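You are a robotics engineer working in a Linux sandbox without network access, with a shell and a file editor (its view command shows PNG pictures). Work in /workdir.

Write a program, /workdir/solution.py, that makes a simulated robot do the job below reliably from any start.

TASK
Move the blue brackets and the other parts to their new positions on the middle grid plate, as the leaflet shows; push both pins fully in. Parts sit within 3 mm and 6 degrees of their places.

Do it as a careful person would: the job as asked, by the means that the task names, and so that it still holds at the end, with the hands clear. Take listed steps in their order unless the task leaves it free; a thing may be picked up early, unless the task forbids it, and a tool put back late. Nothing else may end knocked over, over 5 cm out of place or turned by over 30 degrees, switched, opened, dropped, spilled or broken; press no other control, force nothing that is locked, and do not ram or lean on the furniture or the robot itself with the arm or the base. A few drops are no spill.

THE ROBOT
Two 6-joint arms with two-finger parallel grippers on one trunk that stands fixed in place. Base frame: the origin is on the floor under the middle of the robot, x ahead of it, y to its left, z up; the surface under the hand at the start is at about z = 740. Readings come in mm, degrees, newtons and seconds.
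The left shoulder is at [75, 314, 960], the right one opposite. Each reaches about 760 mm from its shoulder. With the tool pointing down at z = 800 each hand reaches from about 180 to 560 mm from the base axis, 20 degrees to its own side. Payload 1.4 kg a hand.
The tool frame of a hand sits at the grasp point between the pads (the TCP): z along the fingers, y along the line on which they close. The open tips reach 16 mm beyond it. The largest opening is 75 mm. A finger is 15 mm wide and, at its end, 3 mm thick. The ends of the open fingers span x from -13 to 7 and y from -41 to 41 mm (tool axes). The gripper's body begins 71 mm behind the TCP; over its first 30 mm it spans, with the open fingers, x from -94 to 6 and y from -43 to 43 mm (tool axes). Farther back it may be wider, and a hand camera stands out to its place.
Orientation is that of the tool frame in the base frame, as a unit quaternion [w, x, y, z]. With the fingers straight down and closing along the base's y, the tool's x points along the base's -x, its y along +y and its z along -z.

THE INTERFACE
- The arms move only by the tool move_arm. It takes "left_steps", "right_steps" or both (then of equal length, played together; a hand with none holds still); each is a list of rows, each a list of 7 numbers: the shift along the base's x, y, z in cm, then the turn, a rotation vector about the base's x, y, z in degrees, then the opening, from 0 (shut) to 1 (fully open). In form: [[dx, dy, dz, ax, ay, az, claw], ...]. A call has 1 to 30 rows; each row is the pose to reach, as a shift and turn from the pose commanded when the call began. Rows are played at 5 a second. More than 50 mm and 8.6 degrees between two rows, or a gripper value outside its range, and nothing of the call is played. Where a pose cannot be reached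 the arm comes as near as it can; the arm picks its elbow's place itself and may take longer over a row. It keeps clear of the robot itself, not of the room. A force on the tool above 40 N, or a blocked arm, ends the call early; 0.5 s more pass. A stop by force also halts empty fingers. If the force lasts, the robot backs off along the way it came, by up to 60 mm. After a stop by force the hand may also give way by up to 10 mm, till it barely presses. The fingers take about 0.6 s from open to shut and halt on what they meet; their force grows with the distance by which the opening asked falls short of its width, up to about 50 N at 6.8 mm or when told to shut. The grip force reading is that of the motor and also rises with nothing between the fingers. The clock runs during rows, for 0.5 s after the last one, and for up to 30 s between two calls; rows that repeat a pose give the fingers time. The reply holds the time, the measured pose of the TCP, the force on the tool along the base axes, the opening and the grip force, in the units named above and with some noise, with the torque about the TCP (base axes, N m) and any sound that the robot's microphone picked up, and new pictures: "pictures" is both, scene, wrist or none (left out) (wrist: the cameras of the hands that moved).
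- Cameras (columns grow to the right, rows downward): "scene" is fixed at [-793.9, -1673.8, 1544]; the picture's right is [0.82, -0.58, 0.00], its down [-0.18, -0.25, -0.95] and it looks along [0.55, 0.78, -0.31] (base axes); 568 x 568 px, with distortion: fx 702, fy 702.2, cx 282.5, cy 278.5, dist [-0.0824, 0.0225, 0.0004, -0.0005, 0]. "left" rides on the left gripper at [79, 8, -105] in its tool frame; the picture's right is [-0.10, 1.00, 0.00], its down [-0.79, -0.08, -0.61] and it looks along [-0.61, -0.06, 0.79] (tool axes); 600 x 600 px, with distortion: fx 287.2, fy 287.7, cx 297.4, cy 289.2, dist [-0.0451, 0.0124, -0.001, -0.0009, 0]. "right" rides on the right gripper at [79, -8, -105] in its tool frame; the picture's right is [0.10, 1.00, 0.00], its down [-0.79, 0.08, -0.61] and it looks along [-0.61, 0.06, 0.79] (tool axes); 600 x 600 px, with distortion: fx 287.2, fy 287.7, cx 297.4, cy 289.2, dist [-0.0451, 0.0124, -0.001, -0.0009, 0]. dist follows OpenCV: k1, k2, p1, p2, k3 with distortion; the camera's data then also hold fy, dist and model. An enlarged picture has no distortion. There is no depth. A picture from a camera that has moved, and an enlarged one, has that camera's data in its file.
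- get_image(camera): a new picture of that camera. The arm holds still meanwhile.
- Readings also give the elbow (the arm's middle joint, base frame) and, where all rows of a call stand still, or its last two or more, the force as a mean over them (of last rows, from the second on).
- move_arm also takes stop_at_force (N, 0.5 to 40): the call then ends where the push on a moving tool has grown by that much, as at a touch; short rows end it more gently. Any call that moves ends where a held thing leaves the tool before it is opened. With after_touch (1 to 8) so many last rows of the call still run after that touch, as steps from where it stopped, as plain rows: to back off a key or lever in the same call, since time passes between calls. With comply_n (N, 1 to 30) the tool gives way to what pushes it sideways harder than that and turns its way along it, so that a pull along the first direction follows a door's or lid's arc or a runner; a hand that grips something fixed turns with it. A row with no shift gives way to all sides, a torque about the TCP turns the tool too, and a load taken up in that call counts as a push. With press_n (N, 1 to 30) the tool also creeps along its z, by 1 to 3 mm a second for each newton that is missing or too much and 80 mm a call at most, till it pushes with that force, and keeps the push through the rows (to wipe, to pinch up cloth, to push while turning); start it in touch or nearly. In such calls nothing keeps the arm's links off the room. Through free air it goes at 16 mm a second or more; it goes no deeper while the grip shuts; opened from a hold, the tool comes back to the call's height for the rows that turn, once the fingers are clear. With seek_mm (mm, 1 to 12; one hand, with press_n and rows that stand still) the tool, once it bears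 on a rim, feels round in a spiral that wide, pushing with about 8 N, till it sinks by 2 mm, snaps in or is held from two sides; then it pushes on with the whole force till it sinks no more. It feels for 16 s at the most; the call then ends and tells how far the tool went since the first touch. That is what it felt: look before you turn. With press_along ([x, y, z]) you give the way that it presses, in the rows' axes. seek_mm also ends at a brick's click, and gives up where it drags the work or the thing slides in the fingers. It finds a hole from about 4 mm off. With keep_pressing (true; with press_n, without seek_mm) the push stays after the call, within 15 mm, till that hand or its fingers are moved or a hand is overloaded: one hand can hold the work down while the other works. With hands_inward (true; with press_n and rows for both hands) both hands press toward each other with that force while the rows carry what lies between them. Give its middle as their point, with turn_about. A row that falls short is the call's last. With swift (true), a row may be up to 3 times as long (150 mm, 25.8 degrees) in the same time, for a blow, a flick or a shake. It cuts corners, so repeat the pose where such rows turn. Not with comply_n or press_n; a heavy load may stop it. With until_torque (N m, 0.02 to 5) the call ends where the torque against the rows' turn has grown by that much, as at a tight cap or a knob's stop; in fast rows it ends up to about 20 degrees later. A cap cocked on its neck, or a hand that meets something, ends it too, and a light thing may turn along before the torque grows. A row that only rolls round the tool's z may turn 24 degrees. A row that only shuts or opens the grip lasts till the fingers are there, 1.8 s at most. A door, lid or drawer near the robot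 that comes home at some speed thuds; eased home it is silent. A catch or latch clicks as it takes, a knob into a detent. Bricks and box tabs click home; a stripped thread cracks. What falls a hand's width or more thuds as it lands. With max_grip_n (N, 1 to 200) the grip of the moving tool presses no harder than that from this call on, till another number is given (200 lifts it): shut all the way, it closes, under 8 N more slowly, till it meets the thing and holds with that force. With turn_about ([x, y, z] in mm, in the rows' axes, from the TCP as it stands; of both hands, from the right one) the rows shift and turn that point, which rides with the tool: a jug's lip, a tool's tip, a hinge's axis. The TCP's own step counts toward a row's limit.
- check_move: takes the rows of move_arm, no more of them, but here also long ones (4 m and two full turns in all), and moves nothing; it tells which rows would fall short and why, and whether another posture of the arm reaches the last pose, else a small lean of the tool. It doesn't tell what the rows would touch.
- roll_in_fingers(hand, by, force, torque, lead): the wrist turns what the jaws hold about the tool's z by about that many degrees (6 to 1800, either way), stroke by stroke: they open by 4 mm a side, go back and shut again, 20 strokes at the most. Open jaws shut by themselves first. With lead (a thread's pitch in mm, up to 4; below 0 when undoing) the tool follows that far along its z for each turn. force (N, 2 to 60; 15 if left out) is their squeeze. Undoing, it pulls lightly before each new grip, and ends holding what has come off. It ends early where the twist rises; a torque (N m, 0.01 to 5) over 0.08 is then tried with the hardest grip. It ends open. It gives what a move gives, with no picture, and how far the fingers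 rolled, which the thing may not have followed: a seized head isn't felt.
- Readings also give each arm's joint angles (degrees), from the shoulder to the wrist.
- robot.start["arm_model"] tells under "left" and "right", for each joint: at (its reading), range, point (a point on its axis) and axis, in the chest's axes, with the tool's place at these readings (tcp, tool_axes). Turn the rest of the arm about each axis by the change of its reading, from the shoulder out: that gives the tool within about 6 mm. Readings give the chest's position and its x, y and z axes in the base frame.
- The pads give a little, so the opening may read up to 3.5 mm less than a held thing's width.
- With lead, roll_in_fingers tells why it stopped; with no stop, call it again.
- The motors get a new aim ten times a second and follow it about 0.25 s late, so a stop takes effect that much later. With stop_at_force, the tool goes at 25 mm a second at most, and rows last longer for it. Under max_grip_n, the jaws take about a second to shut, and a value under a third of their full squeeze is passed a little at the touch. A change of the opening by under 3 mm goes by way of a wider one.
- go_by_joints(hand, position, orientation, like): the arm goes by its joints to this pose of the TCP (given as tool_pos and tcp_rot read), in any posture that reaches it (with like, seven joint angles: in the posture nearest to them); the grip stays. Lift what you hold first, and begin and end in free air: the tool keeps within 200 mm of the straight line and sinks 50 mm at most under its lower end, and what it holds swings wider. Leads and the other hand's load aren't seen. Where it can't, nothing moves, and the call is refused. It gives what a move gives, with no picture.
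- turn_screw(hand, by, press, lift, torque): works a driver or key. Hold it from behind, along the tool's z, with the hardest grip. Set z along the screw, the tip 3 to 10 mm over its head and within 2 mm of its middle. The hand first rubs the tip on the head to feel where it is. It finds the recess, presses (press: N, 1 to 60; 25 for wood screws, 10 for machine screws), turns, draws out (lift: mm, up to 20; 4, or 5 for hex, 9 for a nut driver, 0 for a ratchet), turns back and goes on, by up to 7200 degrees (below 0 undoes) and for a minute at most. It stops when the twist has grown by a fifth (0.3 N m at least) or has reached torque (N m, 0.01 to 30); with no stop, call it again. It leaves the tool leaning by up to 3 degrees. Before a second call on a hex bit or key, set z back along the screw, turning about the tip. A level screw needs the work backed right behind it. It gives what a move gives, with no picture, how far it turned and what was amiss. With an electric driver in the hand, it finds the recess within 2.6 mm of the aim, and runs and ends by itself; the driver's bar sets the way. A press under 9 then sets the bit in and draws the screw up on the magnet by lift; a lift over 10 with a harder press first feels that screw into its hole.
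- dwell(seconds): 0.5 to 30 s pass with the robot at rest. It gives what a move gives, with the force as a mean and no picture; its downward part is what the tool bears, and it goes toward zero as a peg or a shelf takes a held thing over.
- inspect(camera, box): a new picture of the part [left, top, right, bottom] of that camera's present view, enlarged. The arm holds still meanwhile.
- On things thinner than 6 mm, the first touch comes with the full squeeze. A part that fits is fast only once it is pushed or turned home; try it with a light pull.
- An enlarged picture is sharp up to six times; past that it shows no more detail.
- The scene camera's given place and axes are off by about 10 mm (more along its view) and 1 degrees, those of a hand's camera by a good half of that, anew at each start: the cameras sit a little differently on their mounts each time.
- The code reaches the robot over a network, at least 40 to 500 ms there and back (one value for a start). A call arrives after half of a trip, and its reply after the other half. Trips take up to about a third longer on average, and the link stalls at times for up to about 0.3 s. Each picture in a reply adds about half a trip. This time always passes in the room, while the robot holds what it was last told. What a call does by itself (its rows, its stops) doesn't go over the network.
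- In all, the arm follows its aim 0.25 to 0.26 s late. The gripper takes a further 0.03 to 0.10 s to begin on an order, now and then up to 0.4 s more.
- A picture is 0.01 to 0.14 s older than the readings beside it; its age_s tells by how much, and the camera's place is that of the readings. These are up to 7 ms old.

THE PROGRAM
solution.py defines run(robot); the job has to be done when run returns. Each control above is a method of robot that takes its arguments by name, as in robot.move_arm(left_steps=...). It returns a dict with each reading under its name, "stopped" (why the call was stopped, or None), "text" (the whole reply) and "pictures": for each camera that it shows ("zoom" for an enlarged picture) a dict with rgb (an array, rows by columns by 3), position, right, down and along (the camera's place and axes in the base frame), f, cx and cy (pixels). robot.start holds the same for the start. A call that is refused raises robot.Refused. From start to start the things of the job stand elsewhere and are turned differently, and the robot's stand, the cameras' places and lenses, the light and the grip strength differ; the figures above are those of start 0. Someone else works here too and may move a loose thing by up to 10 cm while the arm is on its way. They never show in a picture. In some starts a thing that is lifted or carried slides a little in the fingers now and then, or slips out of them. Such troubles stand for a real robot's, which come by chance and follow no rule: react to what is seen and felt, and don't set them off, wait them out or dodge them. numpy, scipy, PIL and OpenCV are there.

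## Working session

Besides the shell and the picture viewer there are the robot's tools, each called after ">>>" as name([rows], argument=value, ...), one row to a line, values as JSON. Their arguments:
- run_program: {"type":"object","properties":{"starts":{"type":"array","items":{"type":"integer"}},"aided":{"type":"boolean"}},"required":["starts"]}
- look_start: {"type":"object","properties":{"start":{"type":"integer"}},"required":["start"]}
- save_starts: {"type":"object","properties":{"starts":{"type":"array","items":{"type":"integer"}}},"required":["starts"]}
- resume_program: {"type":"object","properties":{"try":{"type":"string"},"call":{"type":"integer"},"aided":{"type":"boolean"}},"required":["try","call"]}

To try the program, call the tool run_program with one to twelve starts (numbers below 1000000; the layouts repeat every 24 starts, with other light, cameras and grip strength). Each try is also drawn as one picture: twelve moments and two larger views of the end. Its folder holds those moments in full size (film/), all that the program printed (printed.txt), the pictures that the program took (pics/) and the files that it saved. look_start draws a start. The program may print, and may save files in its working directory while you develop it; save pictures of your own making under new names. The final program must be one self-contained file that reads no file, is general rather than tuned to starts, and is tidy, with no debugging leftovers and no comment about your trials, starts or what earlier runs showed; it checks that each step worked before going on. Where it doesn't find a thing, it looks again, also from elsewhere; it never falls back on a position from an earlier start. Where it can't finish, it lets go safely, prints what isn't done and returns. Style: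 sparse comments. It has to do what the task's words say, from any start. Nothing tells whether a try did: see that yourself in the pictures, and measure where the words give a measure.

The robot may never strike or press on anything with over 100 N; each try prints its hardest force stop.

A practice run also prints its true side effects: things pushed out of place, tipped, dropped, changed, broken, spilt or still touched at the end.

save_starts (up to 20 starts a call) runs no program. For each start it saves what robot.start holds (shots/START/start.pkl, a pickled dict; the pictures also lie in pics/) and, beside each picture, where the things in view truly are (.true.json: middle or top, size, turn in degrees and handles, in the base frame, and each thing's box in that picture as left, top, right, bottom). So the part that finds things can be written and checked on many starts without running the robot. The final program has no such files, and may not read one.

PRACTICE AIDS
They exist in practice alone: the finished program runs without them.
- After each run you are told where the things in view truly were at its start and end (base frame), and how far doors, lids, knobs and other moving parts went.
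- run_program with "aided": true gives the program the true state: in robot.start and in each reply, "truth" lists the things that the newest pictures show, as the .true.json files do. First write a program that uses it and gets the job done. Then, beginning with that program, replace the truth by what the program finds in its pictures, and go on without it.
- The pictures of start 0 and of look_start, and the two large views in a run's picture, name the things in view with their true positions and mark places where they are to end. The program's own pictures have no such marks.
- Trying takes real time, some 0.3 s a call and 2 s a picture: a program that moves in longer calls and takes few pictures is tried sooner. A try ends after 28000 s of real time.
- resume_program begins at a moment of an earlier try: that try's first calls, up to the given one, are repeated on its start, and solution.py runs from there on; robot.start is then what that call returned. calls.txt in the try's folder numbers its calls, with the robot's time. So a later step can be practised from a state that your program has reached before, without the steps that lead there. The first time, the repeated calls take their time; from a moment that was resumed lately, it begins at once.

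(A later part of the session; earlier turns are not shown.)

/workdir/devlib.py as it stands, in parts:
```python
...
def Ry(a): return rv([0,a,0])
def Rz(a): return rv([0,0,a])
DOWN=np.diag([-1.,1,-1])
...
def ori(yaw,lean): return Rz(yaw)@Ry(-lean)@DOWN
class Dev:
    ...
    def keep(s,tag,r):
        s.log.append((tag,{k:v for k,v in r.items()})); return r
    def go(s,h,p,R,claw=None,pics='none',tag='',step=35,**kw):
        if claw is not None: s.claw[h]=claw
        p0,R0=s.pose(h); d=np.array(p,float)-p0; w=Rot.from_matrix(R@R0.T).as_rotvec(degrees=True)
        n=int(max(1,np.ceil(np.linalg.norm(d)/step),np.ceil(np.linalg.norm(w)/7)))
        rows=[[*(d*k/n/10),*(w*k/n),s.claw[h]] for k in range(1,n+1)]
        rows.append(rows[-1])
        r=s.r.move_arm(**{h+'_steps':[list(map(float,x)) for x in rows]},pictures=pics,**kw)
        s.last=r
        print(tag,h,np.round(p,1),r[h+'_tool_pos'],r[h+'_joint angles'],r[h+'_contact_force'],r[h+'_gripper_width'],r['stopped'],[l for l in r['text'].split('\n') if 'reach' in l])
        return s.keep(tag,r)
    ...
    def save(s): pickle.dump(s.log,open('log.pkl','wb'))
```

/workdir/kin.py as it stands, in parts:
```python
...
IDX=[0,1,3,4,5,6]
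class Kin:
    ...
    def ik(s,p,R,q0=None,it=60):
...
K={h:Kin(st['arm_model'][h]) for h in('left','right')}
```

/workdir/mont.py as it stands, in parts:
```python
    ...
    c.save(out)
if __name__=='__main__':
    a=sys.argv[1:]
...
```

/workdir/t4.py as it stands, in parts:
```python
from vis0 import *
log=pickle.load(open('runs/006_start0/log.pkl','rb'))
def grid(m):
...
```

View /workdir/pics/a.png

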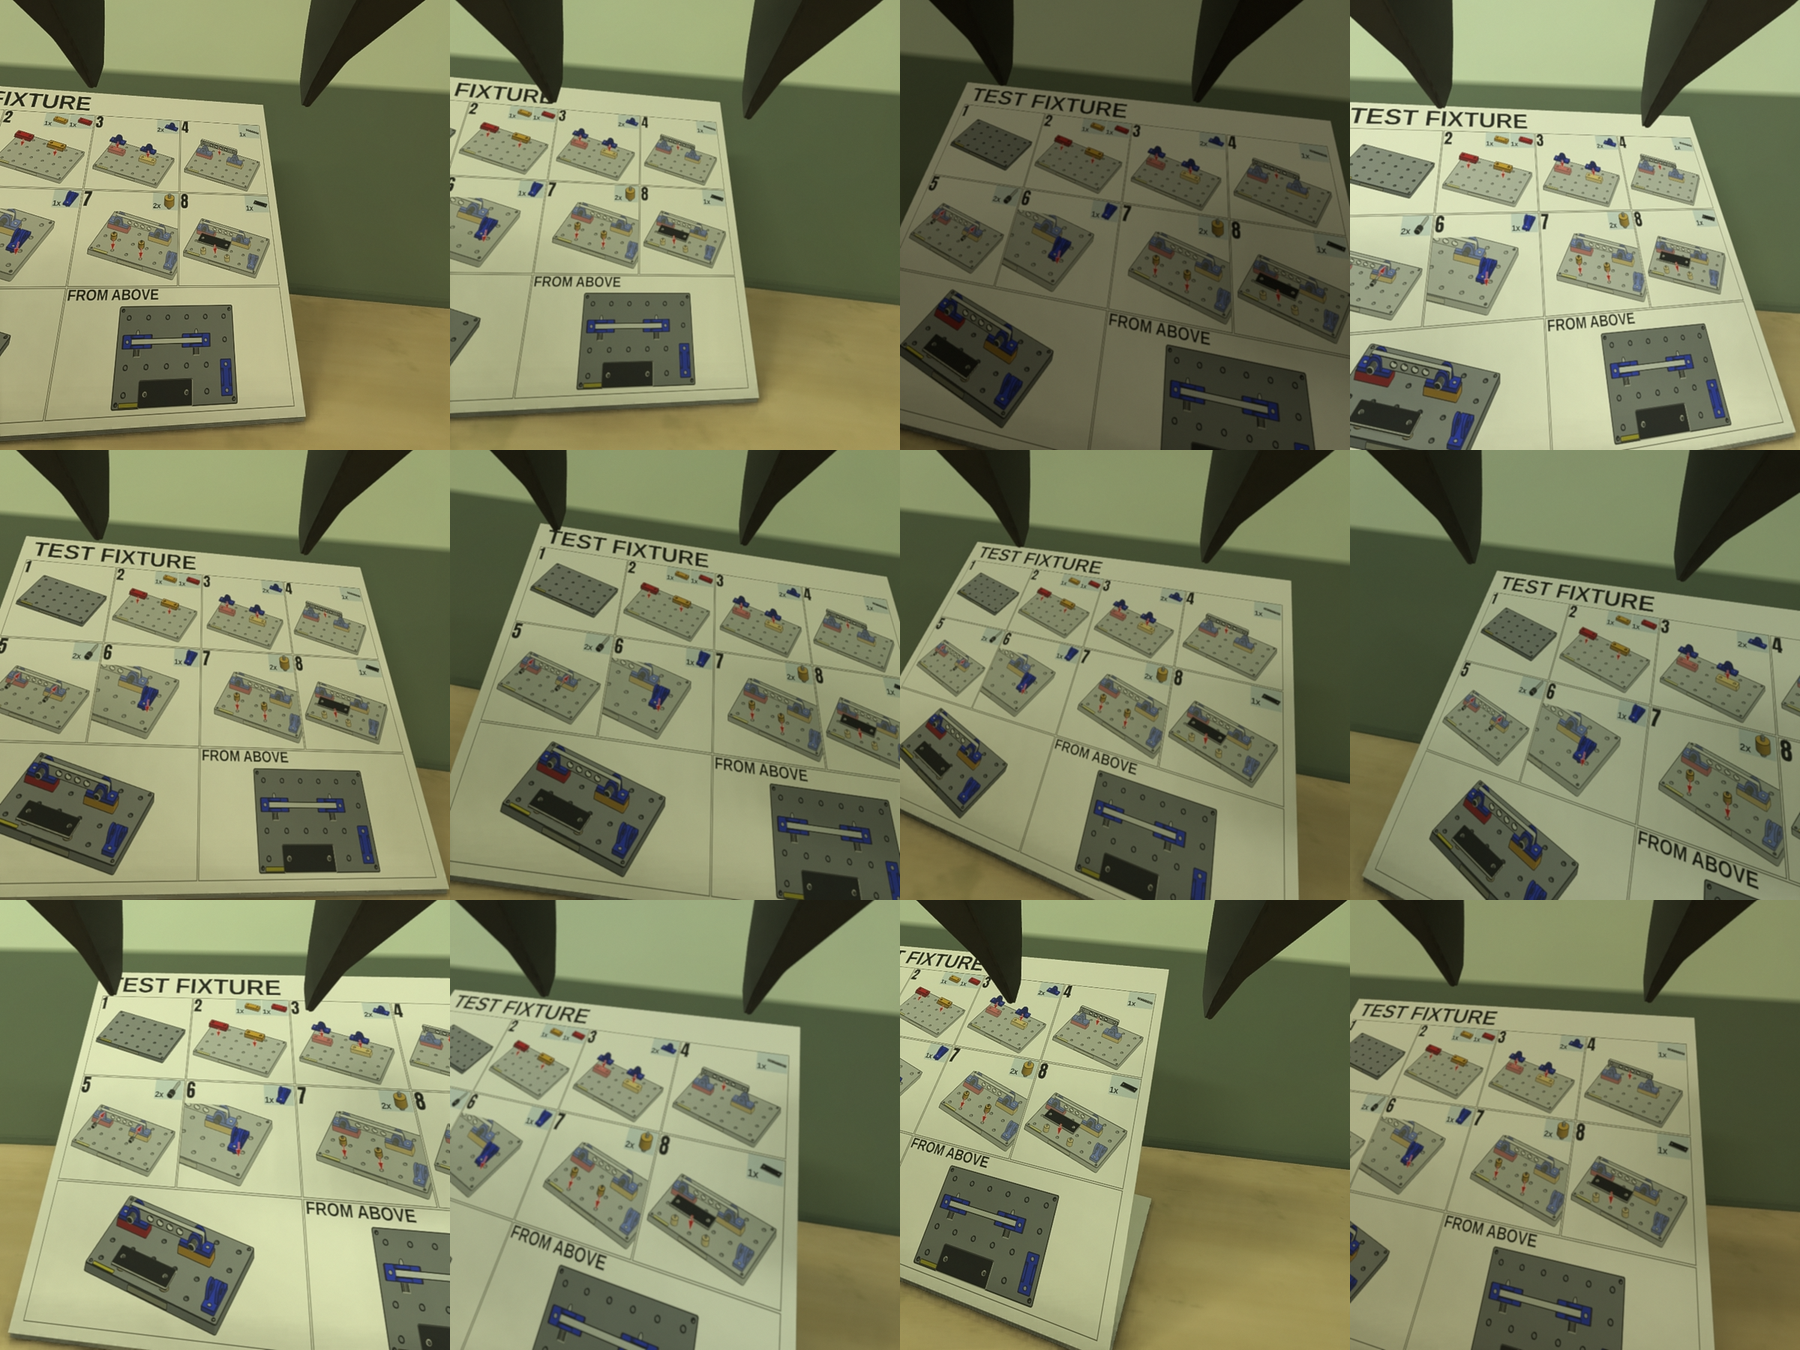

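```bash
cd /workdir; sed -i 's/^        print(tag,h,np.round/        if r["stopped"] or "reach" in r["text"]: print(tag,h,np.round/' devlib.py; cat devlib.py > solution.py; cat >> solution.py <<'EOF'
def run(robot):
    d=Dev(robot)
    try:
        L=[([430,300,930],0,0),([500,290,870],0,15),([560,290,860],0,25),([540,200,880],-20,25),([480,120,900],-20,15),([500,100,840],-30,25),([480,140,840],-90,15),([500,60,850],-80,30),([520,120,840],70,-20),([500,50,840],80,-25),([450,150,860],60,0),([480,60,830],0,25),([450,250,900],-60,10)]
        for h,s in(('left',1),('right',-1)):
            for p,yaw,lean in L:
                p=np.array(p)*[1,s,1]+[0,0 if s>0 else 40,0]
                d.go(h,p,ori(yaw*s,lean),step=25); d.go(h,p,ori(yaw*s,lean),pics='wrist',tag='cal')
            p=np.array([500,100 if s>0 else -40,840.]); d.go(h,p,ori(-30*s,25))
            d.go(h,p,ori(-30*s,25),pics='wrist',tag='s0')
            for ax in range(3):
                for k,st in enumerate([1,1,1,1,1,1,-1,-1,-1,-1,-1,-1,-1,-1,-1,-1,1,1,1,1]):
                    row=[0.]*6+[1.]; row[ax]=st*.1
                    d.last=d.keep(f'step{ax}',robot.move_arm(**{h+'_steps':[row]},pictures='wrist' if k in(5,15) else 'none'))
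            d.go(h,[380,330*s,930],ori(0,0))
    finally: d.save()
EOF
```

```text
(no output)
```

>>> run_program(starts=[3,10], aided=true)

```text
start 3: the program ran to its end; ended at 245 s after 178 calls; force stops 0; side effects: none; picture: runs/009_start3/film.png
truly, at the start (base frame, mm): fork bracket middle [485.0, 270.0, 774.0], turned -90.0 degrees; fork bracket middle [510.0, -165.0, 774.0], turned 0.0 degrees; fork bracket middle [610.0, 345.0, 774.0], turned 0.0 degrees; riser middle [635.0, -240.0, 765.0], turned -90.0 degrees; riser middle [610.0, 245.0, 765.0], turned 0.0 degrees; rest pillar middle [485.0, -265.0, 768.0], turned -90.0 degrees; rest pillar middle [535.0, -265.0, 768.0], turned -90.0 degrees; test strip middle [572.0, 494.0, 755.0], turned 4.0 degrees; drilled link middle [467.0, -405.0, 753.0], turned -11.0 degrees; clevis pin middle [445.0, 495.0, 764.0], turned -77.0 degrees; clevis pin middle [455.0, 448.0, 764.0], turned -77.0 degrees; pin cradle middle [451.0, 472.0, 751.0], turned -77.0 degrees; strip rest middle [572.0, 494.0, 746.0], turned 4.0 degrees
truly, at the end (base frame, mm): fork bracket middle [485.0, 270.0, 774.0], turned -90.0 degrees; fork bracket middle [510.0, -165.0, 774.0], turned 0.0 degrees; fork bracket middle [610.0, 345.0, 774.0], turned 0.0 degrees; riser middle [635.0, -240.0, 765.0], turned -90.0 degrees; riser middle [610.0, 245.0, 765.0], turned 0.0 degrees; rest pillar middle [485.0, -265.0, 768.0], turned -90.0 degrees; rest pillar middle [535.0, -265.0, 768.0], turned -90.0 degrees; test strip middle [572.0, 494.0, 755.0], turned 4.0 degrees; drilled link middle [467.0, -405.0, 753.0], turned -11.0 degrees; clevis pin middle [445.0, 495.0, 764.0], turned -77.0 degrees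; clevis pin middle [455.0, 448.0, 764.0], turned -77.0 degrees; pin cradle middle [451.0, 472.0, 751.0], turned -77.0 degrees; strip rest middle [572.0, 494.0, 746.0], turned 4.0 degrees

start 10: the program ran to its end; ended at 224 s after 178 calls; force stops 0; side effects: none; picture: runs/009_start10/film.png
truly, at the start (base frame, mm): fork bracket middle [485.0, 270.0, 774.0], turned -90.0 degrees; fork bracket middle [510.0, -165.0, 774.0], turned 0.0 degrees; fork bracket middle [610.0, 345.0, 774.0], turned 0.0 degrees; riser middle [635.0, -240.0, 765.0], turned -90.0 degrees; riser middle [610.0, 245.0, 765.0], turned 0.0 degrees; rest pillar middle [485.0, -265.0, 768.0], turned -90.0 degrees; rest pillar middle [535.0, -265.0, 768.0], turned -90.0 degrees; test strip middle [608.0, 460.0, 755.0], turned -12.0 degrees; drilled link middle [461.0, -379.0, 753.0], turned -26.0 degrees; clevis pin middle [410.0, 448.0, 764.0], turned -91.0 degrees; clevis pin middle [409.0, 400.0, 764.0], turned -91.0 degrees; pin cradle middle [411.0, 424.0, 751.0], turned -91.0 degrees
truly, at the end (base frame, mm): fork bracket middle [485.0, 270.0, 774.0], turned -90.0 degrees; fork bracket middle [510.0, -165.0, 774.0], turned 0.0 degrees; fork bracket middle [610.0, 345.0, 774.0], turned 0.0 degrees; riser middle [635.0, -240.0, 765.0], turned -90.0 degrees; riser middle [610.0, 245.0, 765.0], turned 0.0 degrees; rest pillar middle [485.0, -265.0, 768.0], turned -90.0 degrees; rest pillar middle [535.0, -265.0, 768.0], turned -90.0 degrees; test strip middle [608.0, 460.0, 755.0], turned -12.0 degrees; drilled link middle [461.0, -379.0, 753.0], turned -26.0 degrees; clevis pin middle [410.0, 448.0, 764.0], turned -91.0 degrees; clevis pin middle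 [409.0, 400.0, 764.0], turned -91.0 degrees; pin cradle middle [411.0, 424.0, 751.0], turned -91.0 degrees
```

```bash
cd /workdir; cat > t6.py <<'EOF'
from vis0 import *
from kin import *
log=pickle.load(open('runs/009_start3/log.pkl','rb'))
h='left';n=0
for tag,r in log:
    if tag=='s0':
        n+=1
        if n==2: break
        p0=np.array(r[h+'_tool_pos']);q0=np.array(r[h+'_joint angles'])[IDX];print(q0)
    if tag.startswith('step'):
        print(tag[4],np.array(r[h+'_tool_pos'])-p0,np.array(r[h+'_joint angles'])[IDX]-q0,r[h+'_contact_force'],r['t'])
EOF
python3 t6.py
```

```text
[24.  38.8 85.7 30.7 87.2 -5.6]
0 [ 1.5 -0.6 -0.8] [ 0.   0.4 -0.4  0.   0.   0. ] [-2.5, 2.1, -0.4] 55.3
0 [ 3.4 -0.9 -0.8] [-0.1  0.7 -0.9  0.   0.  -0.1] [-5.2, 1.6, 0.3] 56.4
0 [ 5.1 -1.3 -0.8] [-0.1  1.  -1.3  0.   0.  -0.1] [-3.4, 1.3, -0.4] 57.5
0 [ 7.4 -0.7 -0.5] [-0.3  1.2 -1.7  0.   0.  -0.1] [-2.6, 2.1, -0.1] 58.5
0 [ 8.8 -0.8 -0.3] [-0.3  1.4 -2.1  0.1  0.  -0.1] [-4.0, 1.9, -0.3] 59.5
0 [ 9.1 -0.5  0.1] [-0.4  1.4 -2.2  0.2  0.  -0.1] [-2.8, 0.3, -0.1] 60.6
0 [ 8.6 -0.6  0. ] [-0.4  1.3 -2.1  0.2  0.  -0.1] [1.5, -0.9, 0.7] 61.8
0 [ 7.5 -0.6 -0.8] [-0.3  1.3 -1.9  0.2  0.  -0.1] [2.2, -1.6, -0.4] 62.8
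0 [ 5.4  0.1 -2.9] [-0.3  1.3 -1.5  0.2  0.  -0.1] [2.4, -1.0, -0.1] 63.9
0 [ 3.2  0.9 -3.6] [-0.3  1.  -0.8  0.1  0.  -0.1] [3.0, -2.2, -0.7] 65.0
0 [ 2.3  0.9 -3.6] [-0.2  0.9 -0.7  0.1  0.  -0.1] [3.3, -1.3, 0.3] 66.1
0 [ 1.4  0.8 -4.1] [-0.2  0.8 -0.3 -0.2  0.   0. ] [5.0, -1.4, 0.3] 67.1
0 [-0.4  1.  -4. ] [-0.1  0.4  0.3 -0.4  0.   0. ] [2.8, -0.8, -1.1] 68.3
0 [-0.8  1.1 -3.9] [-0.1  0.3  0.5 -0.5  0.   0. ] [3.2, -1.3, -0.2] 69.3
0 [-1.9  0.4 -3.9] [ 0.   0.2  0.7 -0.5  0.   0. ] [2.8, -0.7, -0.6] 70.3
0 [-2.6  0.5 -3.8] [ 0.   0.   0.9 -0.6  0.   0. ] [3.3, -1.3, -0.6] 71.4
0 [-2.6  0.4 -3.8] [ 0.1  0.   0.9 -0.6  0.   0. ] [1.4, -0.1, 0.1] 72.6
0 [-0.9  0.6 -2.7] [ 0.   0.1  0.6 -0.6  0.   0. ] [-1.6, 1.1, 0.2] 73.7
0 [ 0.8  0.3 -1.5] [-0.1  0.1  0.3 -0.6  0.   0. ] [-2.6, 0.9, 0.0] 74.8
0 [ 2.6 -0.3 -1.3] [-0.1  0.3 -0.1 -0.6  0.   0. ] [-3.4, 1.1, 0.3] 75.8
1 [ 3.7  0.4 -0.2] [-0.2  0.3 -0.3 -0.6  0.   0. ] [0.5, -0.1, 0.5] 76.9
1 [ 2.4  1.9 -1.6] [-0.3  0.3  0.  -0.6  0.   0. ] [-1.6, 0.8, 0.4] 77.9
1 [ 1.5  2.5 -2.5] [-0.4  0.2  0.2 -0.6  0.   0. ] [2.8, -1.0, -0.4] 78.9
1 [ 1.6  3.9 -2.9] [-0.5  0.3  0.3 -0.6  0.  -0.1] [1.6, -1.0, -0.3] 80.0
1 [ 1.1  5.  -3.7] [-0.6  0.2  0.5 -0.6  0.  -0.2] [2.8, -1.7, -0.8] 81.0
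1 [ 1.4  5.8 -3.6] [-0.7  0.2  0.5 -0.6 -0.1 -0.2] [3.0, -0.9, -0.4] 82.1
1 [ 1.4  5.8 -3.6] [-0.7  0.2  0.6 -0.6 -0.1 -0.2] [2.3, -1.6, -0.3] 83.3
1 [ 0.8  5.  -3.4] [-0.6  0.2  0.6 -0.6  0.  -0.2] [3.2, -1.5, 0.2] 84.3
1 [ 1.4  3.7 -2.9] [-0.5  0.2  0.4 -0.6  0.  -0.2] [-1.1, 0.0, -0.9] 85.4
1 [ 1.2  3.1 -3.1] [-0.4  0.2  0.4 -0.6  0.  -0.2] [-1.2, -0.1, -0.7] 86.5
1 [ 2.5  1.  -0.8] [-0.2  0.2 -0.1 -0.5  0.  -0.2] [-2.3, 0.9, -0.2] 87.6
1 [ 2.7  0.2 -0.3] [-0.1  0.3 -0.2 -0.5  0.  -0.2] [-2.5, 1.0, -0.7] 88.6
1 [ 3.1 -0.9 -0.4] [ 0.   0.3 -0.3 -0.5  0.  -0.1] [-3.0, 1.6, 0.1] 89.8
1 [ 3.  -2.3 -0.5] [ 0.1  0.4 -0.5 -0.5  0.   0. ] [-0.6, -0.2, -0.7] 90.8
1 [ 2.7 -2.2 -1. ] [ 0.1  0.5 -0.4 -0.5  0.   0. ] [0.0, 1.2, 0.4] 91.8
1 [ 3.3 -3.9 -1.5] [ 0.3  0.8 -0.8 -0.5  0.   0.2] [-4.1, 2.4, 0.6] 92.9
1 [ 3.5 -3.5 -1.3] [ 0.2  0.8 -0.8 -0.5  0.   0.2] [-0.9, -0.9, -0.1] 94.2
1 [ 2.2 -2.5 -2.3] [ 0.2  0.7 -0.5 -0.5  0.   0.1] [1.6, -0.6, 1.1] 95.3
1 [ 3.  -1.8 -2.5] [ 0.   0.7 -0.5 -0.5  0.   0.1] [-0.1, 0.2, 0.1] 96.4
1 [ 2.7 -1.3 -2.5] [ 0.   0.6 -0.4 -0.5  0.   0.1] [3.1, -1.3, 0.2] 97.5
2 [ 2.5 -0.5 -2.5] [-0.1  0.7 -0.4 -0.4  0.   0.1] [1.5, -0.5, -1.2] 98.6
2 [ 2.8 -0.4 -1. ] [-0.1  0.4 -0.4 -0.4  0.   0.1] [2.1, -1.8, -0.3] 99.6
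2 [ 2.8 -0.7 -0.3] [-0.1  0.4 -0.6 -0.1  0.   0.1] [1.2, -0.6, -0.7] 100.7
2 [ 2.7 -0.2  0.2] [-0.1  0.3 -0.5 -0.1  0.   0.1] [3.0, -1.1, -0.4] 101.9
2 [ 2.4 -0.6  1.3] [-0.1  0.3 -0.8  0.3  0.   0.1] [-0.3, -0.3, -2.0] 102.9
2 [ 2.8 -0.2  1.8] [-0.2  0.3 -0.9  0.4  0.   0.1] [0.3, -0.2, -0.6] 104.1
2 [2.1 0.4 1.5] [-0.2  0.2 -0.6  0.4  0.   0.1] [3.1, -2.3, 0.4] 105.3
2 [1.3 0.4 1.1] [-0.1  0.2 -0.5  0.4  0.   0.1] [3.4, -2.5, -0.2] 106.4
2 [1.3 0.2 0.6] [-0.1  0.2 -0.5  0.3  0.   0.1] [1.0, -0.5, -0.1] 107.4
2 [1.3 0.4 0.5] [-0.1  0.2 -0.5  0.3  0.   0.1] [1.3, -1.4, -0.1] 108.4
2 [ 1.5  0.7 -0.2] [-0.2  0.3 -0.4  0.1  0.   0.1] [1.0, 0.0, 0.5] 109.4
2 [ 1.2  0.2 -0.6] [-0.1  0.3 -0.3  0.   0.   0.1] [0.5, -0.7, 1.0] 110.5
2 [ 1.7  0.5 -1.2] [-0.2  0.3 -0.2 -0.2  0.   0.1] [-0.6, 0.0, 1.1] 111.6
2 [ 2.   0.1 -2.6] [-0.1  0.5 -0.2 -0.4  0.   0.1] [-0.7, 0.4, 1.7] 112.8
2 [ 1.8 -0.3 -3.4] [-0.1  0.6 -0.2 -0.5  0.   0.1] [0.0, 0.2, 0.6] 113.8
2 [ 2.3 -0.6 -4.4] [-0.1  0.8 -0.1 -0.7  0.   0.1] [-0.8, 0.8, 1.4] 115.0
2 [ 1.3 -0.4 -4.4] [ 0.   0.7  0.  -0.7  0.   0.1] [1.5, -0.2, -0.8] 116.2
2 [ 1.5  0.1 -4.3] [-0.1  0.7  0.  -0.7  0.   0.1] [-1.2, -0.3, 0.0] 117.3
2 [ 2.3  0.4 -3.9] [-0.2  0.7 -0.1 -0.7  0.   0.1] [-2.5, 0.0, -1.4] 118.4
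2 [ 2.1 -0.1 -3.6] [-0.1  0.6 -0.1 -0.7  0.   0.1] [-0.2, 0.0, -0.9] 119.5
```

```bash
cd /workdir; cat devlib.py > solution.py; cat >> solution.py <<'EOF'
def run(robot):
    d=Dev(robot); h='left'
    def mv(rows,tag): d.last=d.keep(tag,robot.move_arm(left_steps=[[float(v) for v in r]+[0.]*(6-len(r))+[1.] for r in rows]))
    def dw(n,s=.5):
        for i in range(n): d.last=d.keep('dwell',robot.dwell(seconds=s))
    try:
        d.go(h,[450,250,900],ori(-30,15))
        p=[500.,100.,840.];R=ori(-30,25);q=Rot.from_matrix(R).as_quat()
        d.last=d.keep('joints',robot.go_by_joints(hand=h,position=p,orientation=[float(v) for v in q[[3,0,1,2]]]))
        dw(5); dw(2,3)
        mv([[.1]],'x+1'); dw(4)
        for i in range(4): mv([[0]],'zero')
        mv([[0]]*10,'zero10');mv([[0]]*10,'zero10')
        mv([[0,0,-.1*k] for k in range(1,11)],'z-10 slow'); dw(4)
        for i in range(3): mv([[0]]*3,'zero3')
        mv([[0,0,.1*k] for k in range(1,11)]+[[0,0,1]]*5,'z+10 slow hold'); dw(2)
        mv([[1,0,0]]*8,'x+10 hold');dw(2)
        mv([[0,1,0]]*15,'y+10 hold');dw(2)
        mv([[0,0,-1]]*30,'z-10 hold');dw(2)
    finally: d.save()
EOF
cat > t7.py <<'EOF'
from vis0 import *
from kin import *
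import sys
log=pickle.load(open(sys.argv[1]+'/log.pkl','rb'))
h='left';p0=np.array([500,100,840.]);q0,_=K[h].ik(p0,Rz(-30)@Ry(-25)@DOWN)
for tag,r in log[1:]:
    print(tag,np.array(r[h+'_tool_pos'])-p0,np.round(np.array(r[h+'_joint angles'])[IDX]-q0,1),r[h+'_contact_force'],r['t'])
EOF
```

```text
(no output)
```

>>> run_program(starts=[3], aided=true)

```text
start 3: the program ran to its end; ended at 76 s after 40 calls; force stops 0; side effects: none; picture: runs/010_start3/film.png
truly, at the start (base frame, mm): fork bracket middle [485.0, 270.0, 774.0], turned -90.0 degrees; fork bracket middle [510.0, -165.0, 774.0], turned 0.0 degrees; fork bracket middle [610.0, 345.0, 774.0], turned 0.0 degrees; riser middle [635.0, -240.0, 765.0], turned -90.0 degrees; riser middle [610.0, 245.0, 765.0], turned 0.0 degrees; rest pillar middle [485.0, -265.0, 768.0], turned -90.0 degrees; rest pillar middle [535.0, -265.0, 768.0], turned -90.0 degrees; test strip middle [572.0, 494.0, 755.0], turned 4.0 degrees; drilled link middle [467.0, -405.0, 753.0], turned -11.0 degrees; clevis pin middle [445.0, 495.0, 764.0], turned -77.0 degrees; clevis pin middle [455.0, 448.0, 764.0], turned -77.0 degrees; pin cradle middle [451.0, 472.0, 751.0], turned -77.0 degrees; strip rest middle [572.0, 494.0, 746.0], turned 4.0 degrees
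truly, at the end (base frame, mm): fork bracket middle [485.0, 270.0, 774.0], turned -90.0 degrees; fork bracket middle [510.0, -165.0, 774.0], turned 0.0 degrees; riser middle [635.0, -240.0, 765.0], turned -90.0 degrees; riser middle [610.0, 245.0, 765.0], turned 0.0 degrees; rest pillar middle [485.0, -265.0, 768.0], turned -90.0 degrees; rest pillar middle [535.0, -265.0, 768.0], turned -90.0 degrees; test strip middle [572.0, 494.0, 755.0], turned 4.0 degrees; drilled link middle [467.0, -405.0, 753.0], turned -11.0 degrees; clevis pin middle [445.0, 495.0, 764.0], turned -77.0 degrees; clevis pin middle [455.0, 448.0, 764.0], turned -77.0 degrees; leaflet middle [828.0, -20.0, 873.0], turned -95.0 degrees; pin cradle middle [451.0, 472.0, 751.0], turned -77.0 degrees; strip rest middle [572.0, 494.0, 746.0], turned 4.0 degrees
```

```bash
cd /workdir; python3 t7.py runs/010_start3
```

```text
joints [-0.6  0.3  1.1] [ 0.  -0.1  0.   0.2  0.  -0.2] [-4.5, 1.1, 0.3] 4.3
dwell [-1.  -0.5  1.1] [ 0.1 -0.1  0.   0.2 -0.1 -0.2] [-3.0, 1.3, 0.3] 5.7
dwell [-0.9 -0.5  1.1] [ 0.1 -0.1  0.   0.2 -0.1 -0.2] [-2.7, 1.8, 1.1] 7.1
dwell [-0.8 -0.5  1.1] [ 0.1 -0.1 -0.1  0.2 -0.1 -0.2] [-2.3, 1.4, 0.5] 8.4
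dwell [-0.8 -0.6  1. ] [ 0.1 -0.1 -0.1  0.2  0.  -0.2] [-1.0, 0.7, 0.2] 9.8
dwell [-0.8 -0.6  1. ] [ 0.1 -0.1 -0.1  0.2  0.  -0.2] [-2.6, 1.5, 0.5] 11.1
dwell [-0.7 -0.6  1. ] [ 0.1 -0.1 -0.1  0.2  0.  -0.2] [-1.1, 0.9, 0.7] 15.1
dwell [-0.6 -0.6  0.9] [ 0.1 -0.  -0.1  0.2  0.  -0.2] [-1.1, 0.1, 0.4] 18.9
x+1 [-0.6 -0.6  0.9] [ 0.1 -0.  -0.1  0.2  0.  -0.2] [-0.6, 0.1, 0.7] 19.9
dwell [-0.6 -0.6  0.9] [ 0.1 -0.  -0.1  0.2  0.  -0.2] [-1.2, -0.8, 0.7] 21.3
dwell [-0.6 -0.6  0.8] [ 0.1 -0.  -0.1  0.2  0.  -0.2] [-0.9, 1.6, -0.1] 22.7
dwell [-0.6 -0.6  0.8] [ 0.1 -0.  -0.1  0.2  0.  -0.2] [-0.9, 0.3, 0.2] 24.1
dwell [-0.6 -0.6  0.8] [ 0.1 -0.  -0.1  0.2  0.  -0.2] [-1.2, -0.1, 0.7] 25.4
zero [-0.6 -0.6  0.7] [ 0.1 -0.  -0.1  0.2  0.  -0.2] [-1.2, -0.6, -0.5] 26.4
zero [-0.6 -0.6  0.7] [ 0.1 -0.  -0.1  0.2  0.  -0.2] [-0.8, 0.3, 0.2] 27.5
zero [-0.6 -0.6  0.7] [ 0.1 -0.  -0.1  0.2  0.  -0.2] [-0.2, -0.2, 0.1] 28.6
zero [-0.6 -0.6  0.7] [ 0.1 -0.  -0.1  0.2  0.  -0.2] [-0.1, -0.4, 0.4] 29.6
zero10 [ 0.6 -0.9  1.3] [ 0.1  0.1 -0.4  0.2  0.  -0.2] [-2.0, 1.0, 0.5] 32.5
zero10 [ 0.7 -1.   1.3] [ 0.1  0.1 -0.4  0.2  0.  -0.1] [-2.8, 0.6, 0.5] 35.3
z-10 slow [ 0.4 -0.4 -8.2] [ 0.   1.   0.4 -1.1  0.  -0.1] [-0.6, 0.1, 0.3] 38.2
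dwell [ 0.4 -0.4 -8.2] [ 0.   1.   0.4 -1.1  0.  -0.1] [-1.1, -0.7, -0.4] 39.5
dwell [ 0.3 -0.4 -8.3] [ 0.   1.   0.4 -1.1  0.  -0.1] [-0.6, 1.0, 1.2] 40.9
dwell [ 0.3 -0.4 -8.4] [ 0.   1.   0.4 -1.1  0.  -0.1] [-0.8, 0.7, 1.1] 42.3
dwell [ 0.3 -0.3 -8.4] [ 0.   1.   0.4 -1.1  0.  -0.1] [-0.3, 0.0, 1.0] 43.7
zero3 [ 0.3 -0.3 -8.5] [ 0.   1.   0.4 -1.1  0.  -0.1] [-0.6, 0.3, -0.3] 45.2
zero3 [ 0.3 -0.3 -8.6] [ 0.   1.   0.4 -1.1  0.  -0.1] [-1.2, 0.8, 0.7] 46.7
zero3 [ 0.3 -0.3 -8.6] [ 0.   1.   0.4 -1.2  0.  -0.1] [-1.8, 0.4, 1.4] 48.2
z+10 slow hold [ 0.8 -1.  -1.9] [ 0.1  0.5 -0.4 -0.   0.  -0.1] [0.2, 0.2, -2.0] 52.1
dwell [ 0.8 -1.  -1.8] [ 0.1  0.5 -0.4 -0.   0.  -0.1] [1.3, -0.7, -1.1] 53.5
dwell [ 0.9 -1.  -1.7] [ 0.1  0.5 -0.4 -0.   0.  -0.1] [1.5, -0.2, -0.5] 54.9
x+10 hold [10.6 -0.9  0.5] [-0.4  2.  -3.4  1.2  0.  -0.3] [-3.6, 0.9, -0.4] 57.4
dwell [10.7 -0.9  0.5] [-0.4  2.  -3.4  1.2  0.  -0.3] [-3.0, 1.3, -0.3] 58.7
dwell [10.7 -0.9  0.5] [-0.4  2.  -3.4  1.2  0.  -0.3] [-3.2, 2.0, 0.8] 60.0
y+10 hold [ 9.4 10.8 -2.1] [-1.6  1.5 -2.2  1.2 -0.2 -1.2] [3.2, -1.5, -0.5] 63.9
dwell [ 9.4 10.8 -2.1] [-1.6  1.5 -2.2  1.2 -0.2 -1.2] [2.6, -0.8, -0.7] 65.3
dwell [ 9.4 10.8 -2. ] [-1.6  1.5 -2.2  1.2 -0.2 -1.2] [2.8, -1.2, -0.1] 66.6
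z-10 hold [10.2 10.3 -9.3] [-1.6  2.1 -1.3 -0.5 -0.2 -1.2] [-0.6, 0.1, 1.5] 73.5
dwell [10.1 10.3 -9.4] [-1.6  2.1 -1.3 -0.5 -0.2 -1.2] [-0.7, -0.1, 0.5] 74.8
dwell [10.1 10.3 -9.5] [-1.6  2.1 -1.3 -0.5 -0.2 -1.2] [-0.3, 0.4, 0.5] 76.1
```

```bash
mkdir -p /workdir/src; cd /workdir; cat > src/a_head.py <<'EOF'
"""Rebuilds the test fixture on the middle grid plate, guided by the hand cameras.

Poses are 4x4 matrices in mm. The hole grids fix where a camera truly is; parts are
found by fitting their outlines to the edges in its picture.
"""
import itertools

import cv2
import numpy as np
from scipy.spatial import ConvexHull
from scipy.spatial.transform import Rotation

PITCH = 50.0
UP = np.array([0.0, 0.0, 1.0])


# ---------------------------------------------------------------- poses

def pose(p=(0, 0, 0), turn=(0, 0, 0)):
    T = np.eye(4)
    T[:3, :3] = cv2.Rodrigues(np.radians(np.array(turn, float)))[0]
    T[:3, 3] = p
    return T


def inv(T):
    out = np.eye(4)
    out[:3, :3] = T[:3, :3].T
    out[:3, 3] = -T[:3, :3].T @ T[:3, 3]
    return out


def apply(T, P):
    return np.asarray(P, float) @ T[:3, :3].T + T[:3, 3]


def nudge(T, d):
    """Shifts by d[:3] and turns by d[3:] degrees about the pose's origin, in base axes."""
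    out = pose(T[:3, 3] + d[:3], d[3:] if len(d) > 3 else (0, 0, 0))
    out[:3, :3] = out[:3, :3] @ T[:3, :3]
    return out


def gap(A, B):
    """The nudge that takes B to A."""
    turn = Rotation.from_matrix(A[:3, :3] @ B[:3, :3].T).as_rotvec(degrees=True)
    return np.r_[A[:3, 3] - B[:3, 3], turn]


def norm(v):
    return np.linalg.norm(v, axis=-1)


def unit(v):
    return v / np.maximum(norm(v), 1e-9)[..., None]


def spread(sigmas, T=None):
    """Covariance of a pose from its sigmas along T's axes, or along the base's."""
    A = np.kron(np.eye(2), np.eye(3) if T is None else T[:3, :3])
    return A @ np.diag(np.square(np.array(sigmas, float))) @ A.T


EOF
cat > src/b_shapes.py <<'EOF'
# ---------------------------------------------------------------- shapes

class Solid:
    """A convex piece: its face planes, and its edges with the two faces at each."""

    def __init__(self, points, drawn=True):
        hull = ConvexHull(points)
        self.drawn = drawn
        self.points = hull.points[hull.vertices]
        self.centre = self.points.mean(0)
        self.radius = norm(self.points - self.centre).max()
        _, first, face = np.unique(np.round(hull.equations, 3) + 0.0, axis=0,
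                                   return_index=True, return_inverse=True)
        face = face.ravel()
        self.planes = hull.equations[first]
        edges = np.array([(*np.delete(hull.simplices[i], k), face[i], face[j])
                          for i, row in enumerate(hull.neighbors) for k, j in enumerate(row)
                          if face[i] < face[j]])
        self.ends = hull.points[edges[:, :2]]
        self.faces = edges[:, 2:]

    def depth(self, P):
        """Signed distance of points, below zero inside."""
        return (P @ self.planes[:, :3].T + self.planes[:, 3]).max(-1)

    def blocks(self, eye, P, grow):
        a = self.planes[:, :3] @ eye + self.planes[:, 3] - grow
        b = (P - eye) @ self.planes[:, :3].T
        b[np.abs(b) < 1e-9] = 1e-9
        t = -a / b
        enter = np.where(b < 0, t, 0).max(1)
        leave = np.where(b > 0, t, 1).min(1)
        return enter < np.minimum(leave, 1)

    def outline(self, eye, step):
        """Points on the silhouette, and the outward normals of the sight planes there."""
        front = self.planes[:, :3] @ eye + self.planes[:, 3] > 0
        ends = self.ends[front[self.faces[:, 0]] != front[self.faces[:, 1]]]
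        run = ends[:, 1] - ends[:, 0]
        total = np.r_[0, np.cumsum(norm(run))]
        s = np.arange(step / 2, total[-1], step)
        i = np.searchsorted(total, s) - 1
        P = ends[i, 0] + unit(run[i]) * (s - total[i])[:, None]
        N = unit(np.cross(run[i], P - eye))
        return P, N * np.sign(((P - self.centre) * N).sum(1))[:, None]


class Ring:
    """A circle on a face; tone says whether it is darker (-1) or lighter (1) inside."""

    def __init__(self, centre, radius, tone=0, axis=UP, sunk=0.0):
        self.centre, self.axis = np.array(centre, float), np.array(axis, float)
        self.radius, self.tone, self.sunk = radius, tone, sunk
        self.u = unit(np.cross(self.axis, (1.0, 0.1, 0.2)))
        self.v = np.cross(self.axis, self.u)

    def outline(self, eye, step):
        """As for a solid, plus where the sight lines pass the face above a sunk ring."""
        a = np.linspace(0, 2 * np.pi, int(np.clip(6.3 * self.radius / step, 8, 40)), endpoint=False)
        out = np.outer(np.cos(a), self.u) + np.outer(np.sin(a), self.v)
        P = self.centre + self.radius * out - self.sunk * self.axis
        N = unit(np.cross(np.cross(self.axis, out), P - eye))
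        N *= np.sign((N * out).sum(1))[:, None]
        sight = unit(eye - P)
        rise = sight @ self.axis
        mouth = P + sight * ((self.sunk + 0.3) / np.maximum(rise, 0.05))[:, None]
        seen = rise > 0.2
        if self.sunk:
            seen &= norm(np.cross(mouth - self.centre, self.axis)) < self.radius + 1.3 * self.sunk + 0.3
        return P[seen], N[seen], mouth[seen]


def bevel(profile, lo, hi, c):
    """A convex outline drawn out from lo to hi along z, with chamfered rims."""
    profile = np.array(profile, float)
    side = unit(np.roll(profile, -1, 0) - profile)
    out = np.c_[side[:, 1], -side[:, 0]]
    out *= np.sign(((profile - profile.mean(0)) * out).sum(1))[:, None]
    both = out + np.roll(out, 1, 0)
    inner = profile - c * both / (both * out).sum(1)[:, None]
    return np.vstack([np.c_[ring, np.full(len(ring), z)] for ring, z in
                      ((inner, lo), (profile, lo + c), (profile, hi - c), (inner, hi))])


def arc(r, n=24, lo=0.0, hi=360.0):
    a = np.radians(np.linspace(lo, hi, n, endpoint=hi - lo < 360))
    return r * np.c_[np.cos(a), np.sin(a)]


def slab(length, width, lo, hi, corner=1.5, c=0.6):
    centres = np.array([(1, 1), (-1, 1), (-1, -1), (1, -1)]) * (length / 2 - corner, width / 2 - corner)
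    profile = np.vstack([p + arc(corner, 3, 90 * k, 90 * k + 90) for k, p in enumerate(centres)])
    return bevel(profile, lo, hi, c)


def lathe(*radius_at_z, n=20):
    return np.vstack([np.c_[arc(r, n), np.full(n, z)] for r, z in radius_at_z])


def box(x, y, z):
    return np.array(list(itertools.product(x, y, z)), float)


def peg(x):
    return Solid(lathe((4, 0), (4, -7.5), (2.6, -10), n=12) + (x, 0, 0))


def bore(centre, radius, chamfer=1.0, axis=UP, tone=-1):
    return [Ring(centre, radius, tone, axis, chamfer)]


EOF
cat > src/c_view.py <<'EOF'
# ---------------------------------------------------------------- pictures

class View:
    """One picture with its lens, and the pose from which it is believed to be taken."""

    def __init__(self, picture):
        self.rgb = np.asarray(picture["rgb"], np.float32)
        self.smooth = cv2.GaussianBlur(self.rgb, (0, 0), 0.6)
        self.f = np.array([picture["f"], picture.get("fy", picture["f"])], float)
        self.c = np.array([picture["cx"], picture["cy"]], float)
        self.dist = np.array(picture.get("dist", np.zeros(5)), float)
        axes = np.array([picture["right"], picture["down"], picture["along"]], float).T
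        self.read = pose(picture["position"])
        self.read[:3, :3] = Rotation.from_matrix(axes).as_matrix()
        self.T = self.read

    @property
    def eye(self):
        return self.T[:3, 3]

    def project(self, P):
        X = (P - self.eye) @ self.T[:3, :3]
        z = np.maximum(X[..., 2], 1e-3)
        x, y = np.clip(X[..., 0] / z, -2, 2), np.clip(X[..., 1] / z, -2, 2)
        k1, k2, p1, p2, k3 = self.dist
        r = x * x + y * y
        g = 1 + r * (k1 + r * (k2 + r * k3))
        return np.stack([x * g + 2 * p1 * x * y + p2 * (r + 2 * x * x),
                         y * g + p1 * (r + 2 * y * y) + 2 * p2 * x * y], -1) * self.f + self.c

    def inside(self, uv, margin=3):
        size = np.array(self.rgb.shape[1::-1])
        return ((uv > margin) & (uv < size - 1 - margin)).all(-1)

    def rays(self, uv):
        K = np.array([[self.f[0], 0, self.c[0]], [0, self.f[1], self.c[1]], [0, 0, 1]])
        xy = cv2.undistortPoints(np.array(uv, float).reshape(-1, 1, 2), K, self.dist).reshape(-1, 2)
        return unit(np.c_[xy, np.ones(len(xy))] @ self.T[:3, :3].T)

    def on_level(self, uv, z):
        rays = self.rays(uv)
        return self.eye + rays * ((z - self.eye[2]) / np.minimum(rays[:, 2], -0.02))[:, None]

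    def sample(self, uv, image=None):
        uv = uv.astype(np.float32)
        return cv2.remap(self.smooth if image is None else image, uv[..., 0], uv[..., 1],
                         cv2.INTER_LINEAR, borderMode=cv2.BORDER_REPLICATE)


EOF
cat > t8.py <<'EOF'
exec(open('src/a_head.py').read()+open('src/b_shapes.py').read()+open('src/c_view.py').read())
import pickle
log=pickle.load(open('runs/006_start0/log.pkl','rb'));fix=pickle.load(open('fix.pkl','rb'))
V={}
for tag,r in log:
    for k,c in r['pictures'].items():
        v=View(c)
        if k!='zoom': base=tag;n=0
        else: n+=1
        if base in fix: v.T=nudge(v.read,fix[base])
        V[base+(str(n) if k=='zoom' else '')]=v
def rect(v,o,a,b,w,h,k,grid=5):
    a=np.array(a,float);b=np.array(b,float)
    u,t=np.meshgrid(np.arange(int(w*k))/k-w/2,np.arange(int(h*k))/k-h/2)
    im=v.sample(v.project(np.array(o)+u[...,None]*a+t[...,None]*b),v.rgb)
    im=(255*(im/255)**.6).astype(np.uint8)
    for g in range(-100,101,grid):
        x=int((g+w/2)*k);y=int((g+h/2)*k)
        o_=im.copy();cv2.line(o_,(x,0),(x,2000),(255,255,255) if g else (255,0,0),1);cv2.line(o_,(0,y),(2000,y),(255,255,255) if g else (255,0,0),1)
        im=cv2.addWeighted(im,.6,o_,.4,0)
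        cv2.putText(im,str(g),(x+2,10),0,.35,(255,0,255));cv2.putText(im,str(g),(0,y-2),0,.35,(255,0,255))
    return im
def save(f,im): cv2.imwrite(f,np.ascontiguousarray(im[...,::-1]))
if __name__=='__main__':
    print(V.keys())
    A=[rect(V['rside1'],[510,-179,780],[1,0,0],[0,0,-1],80,50,10),rect(V['rside1'],[510,-165,768],[1,0,0],[0,-1,0],80,50,10)]
    B=[rect(V['rside2'],[510,-265,778],[1,0,0],[0,-1,0],80,50,10),rect(V['link1'],[510,-265,775],[1,0,0],[0,0,-1],80,50,10)]
    C=[rect(V['rside1'],[510,-215,760],[1,0,0],[0,-1,0],80,50,10),rect(V['lp1'],[535,270,760],[0,-1,0],[-1,0,0],80,50,10)]
    save('pics/a.png',np.vstack([np.hstack(A),np.hstack(B),np.hstack(C)]))
EOF
python3 t8.py
```

```text
dict_keys(['rp', 'rp1', 'rp2', 'rp21', 'mid', 'mid2', 'rside', 'rside1', 'rside2', 'link', 'link1', 'pins', 'pins1', 'pins2', 'pins21', 'strip', 'strip1', 'lp', 'lp1', 'midl'])
```

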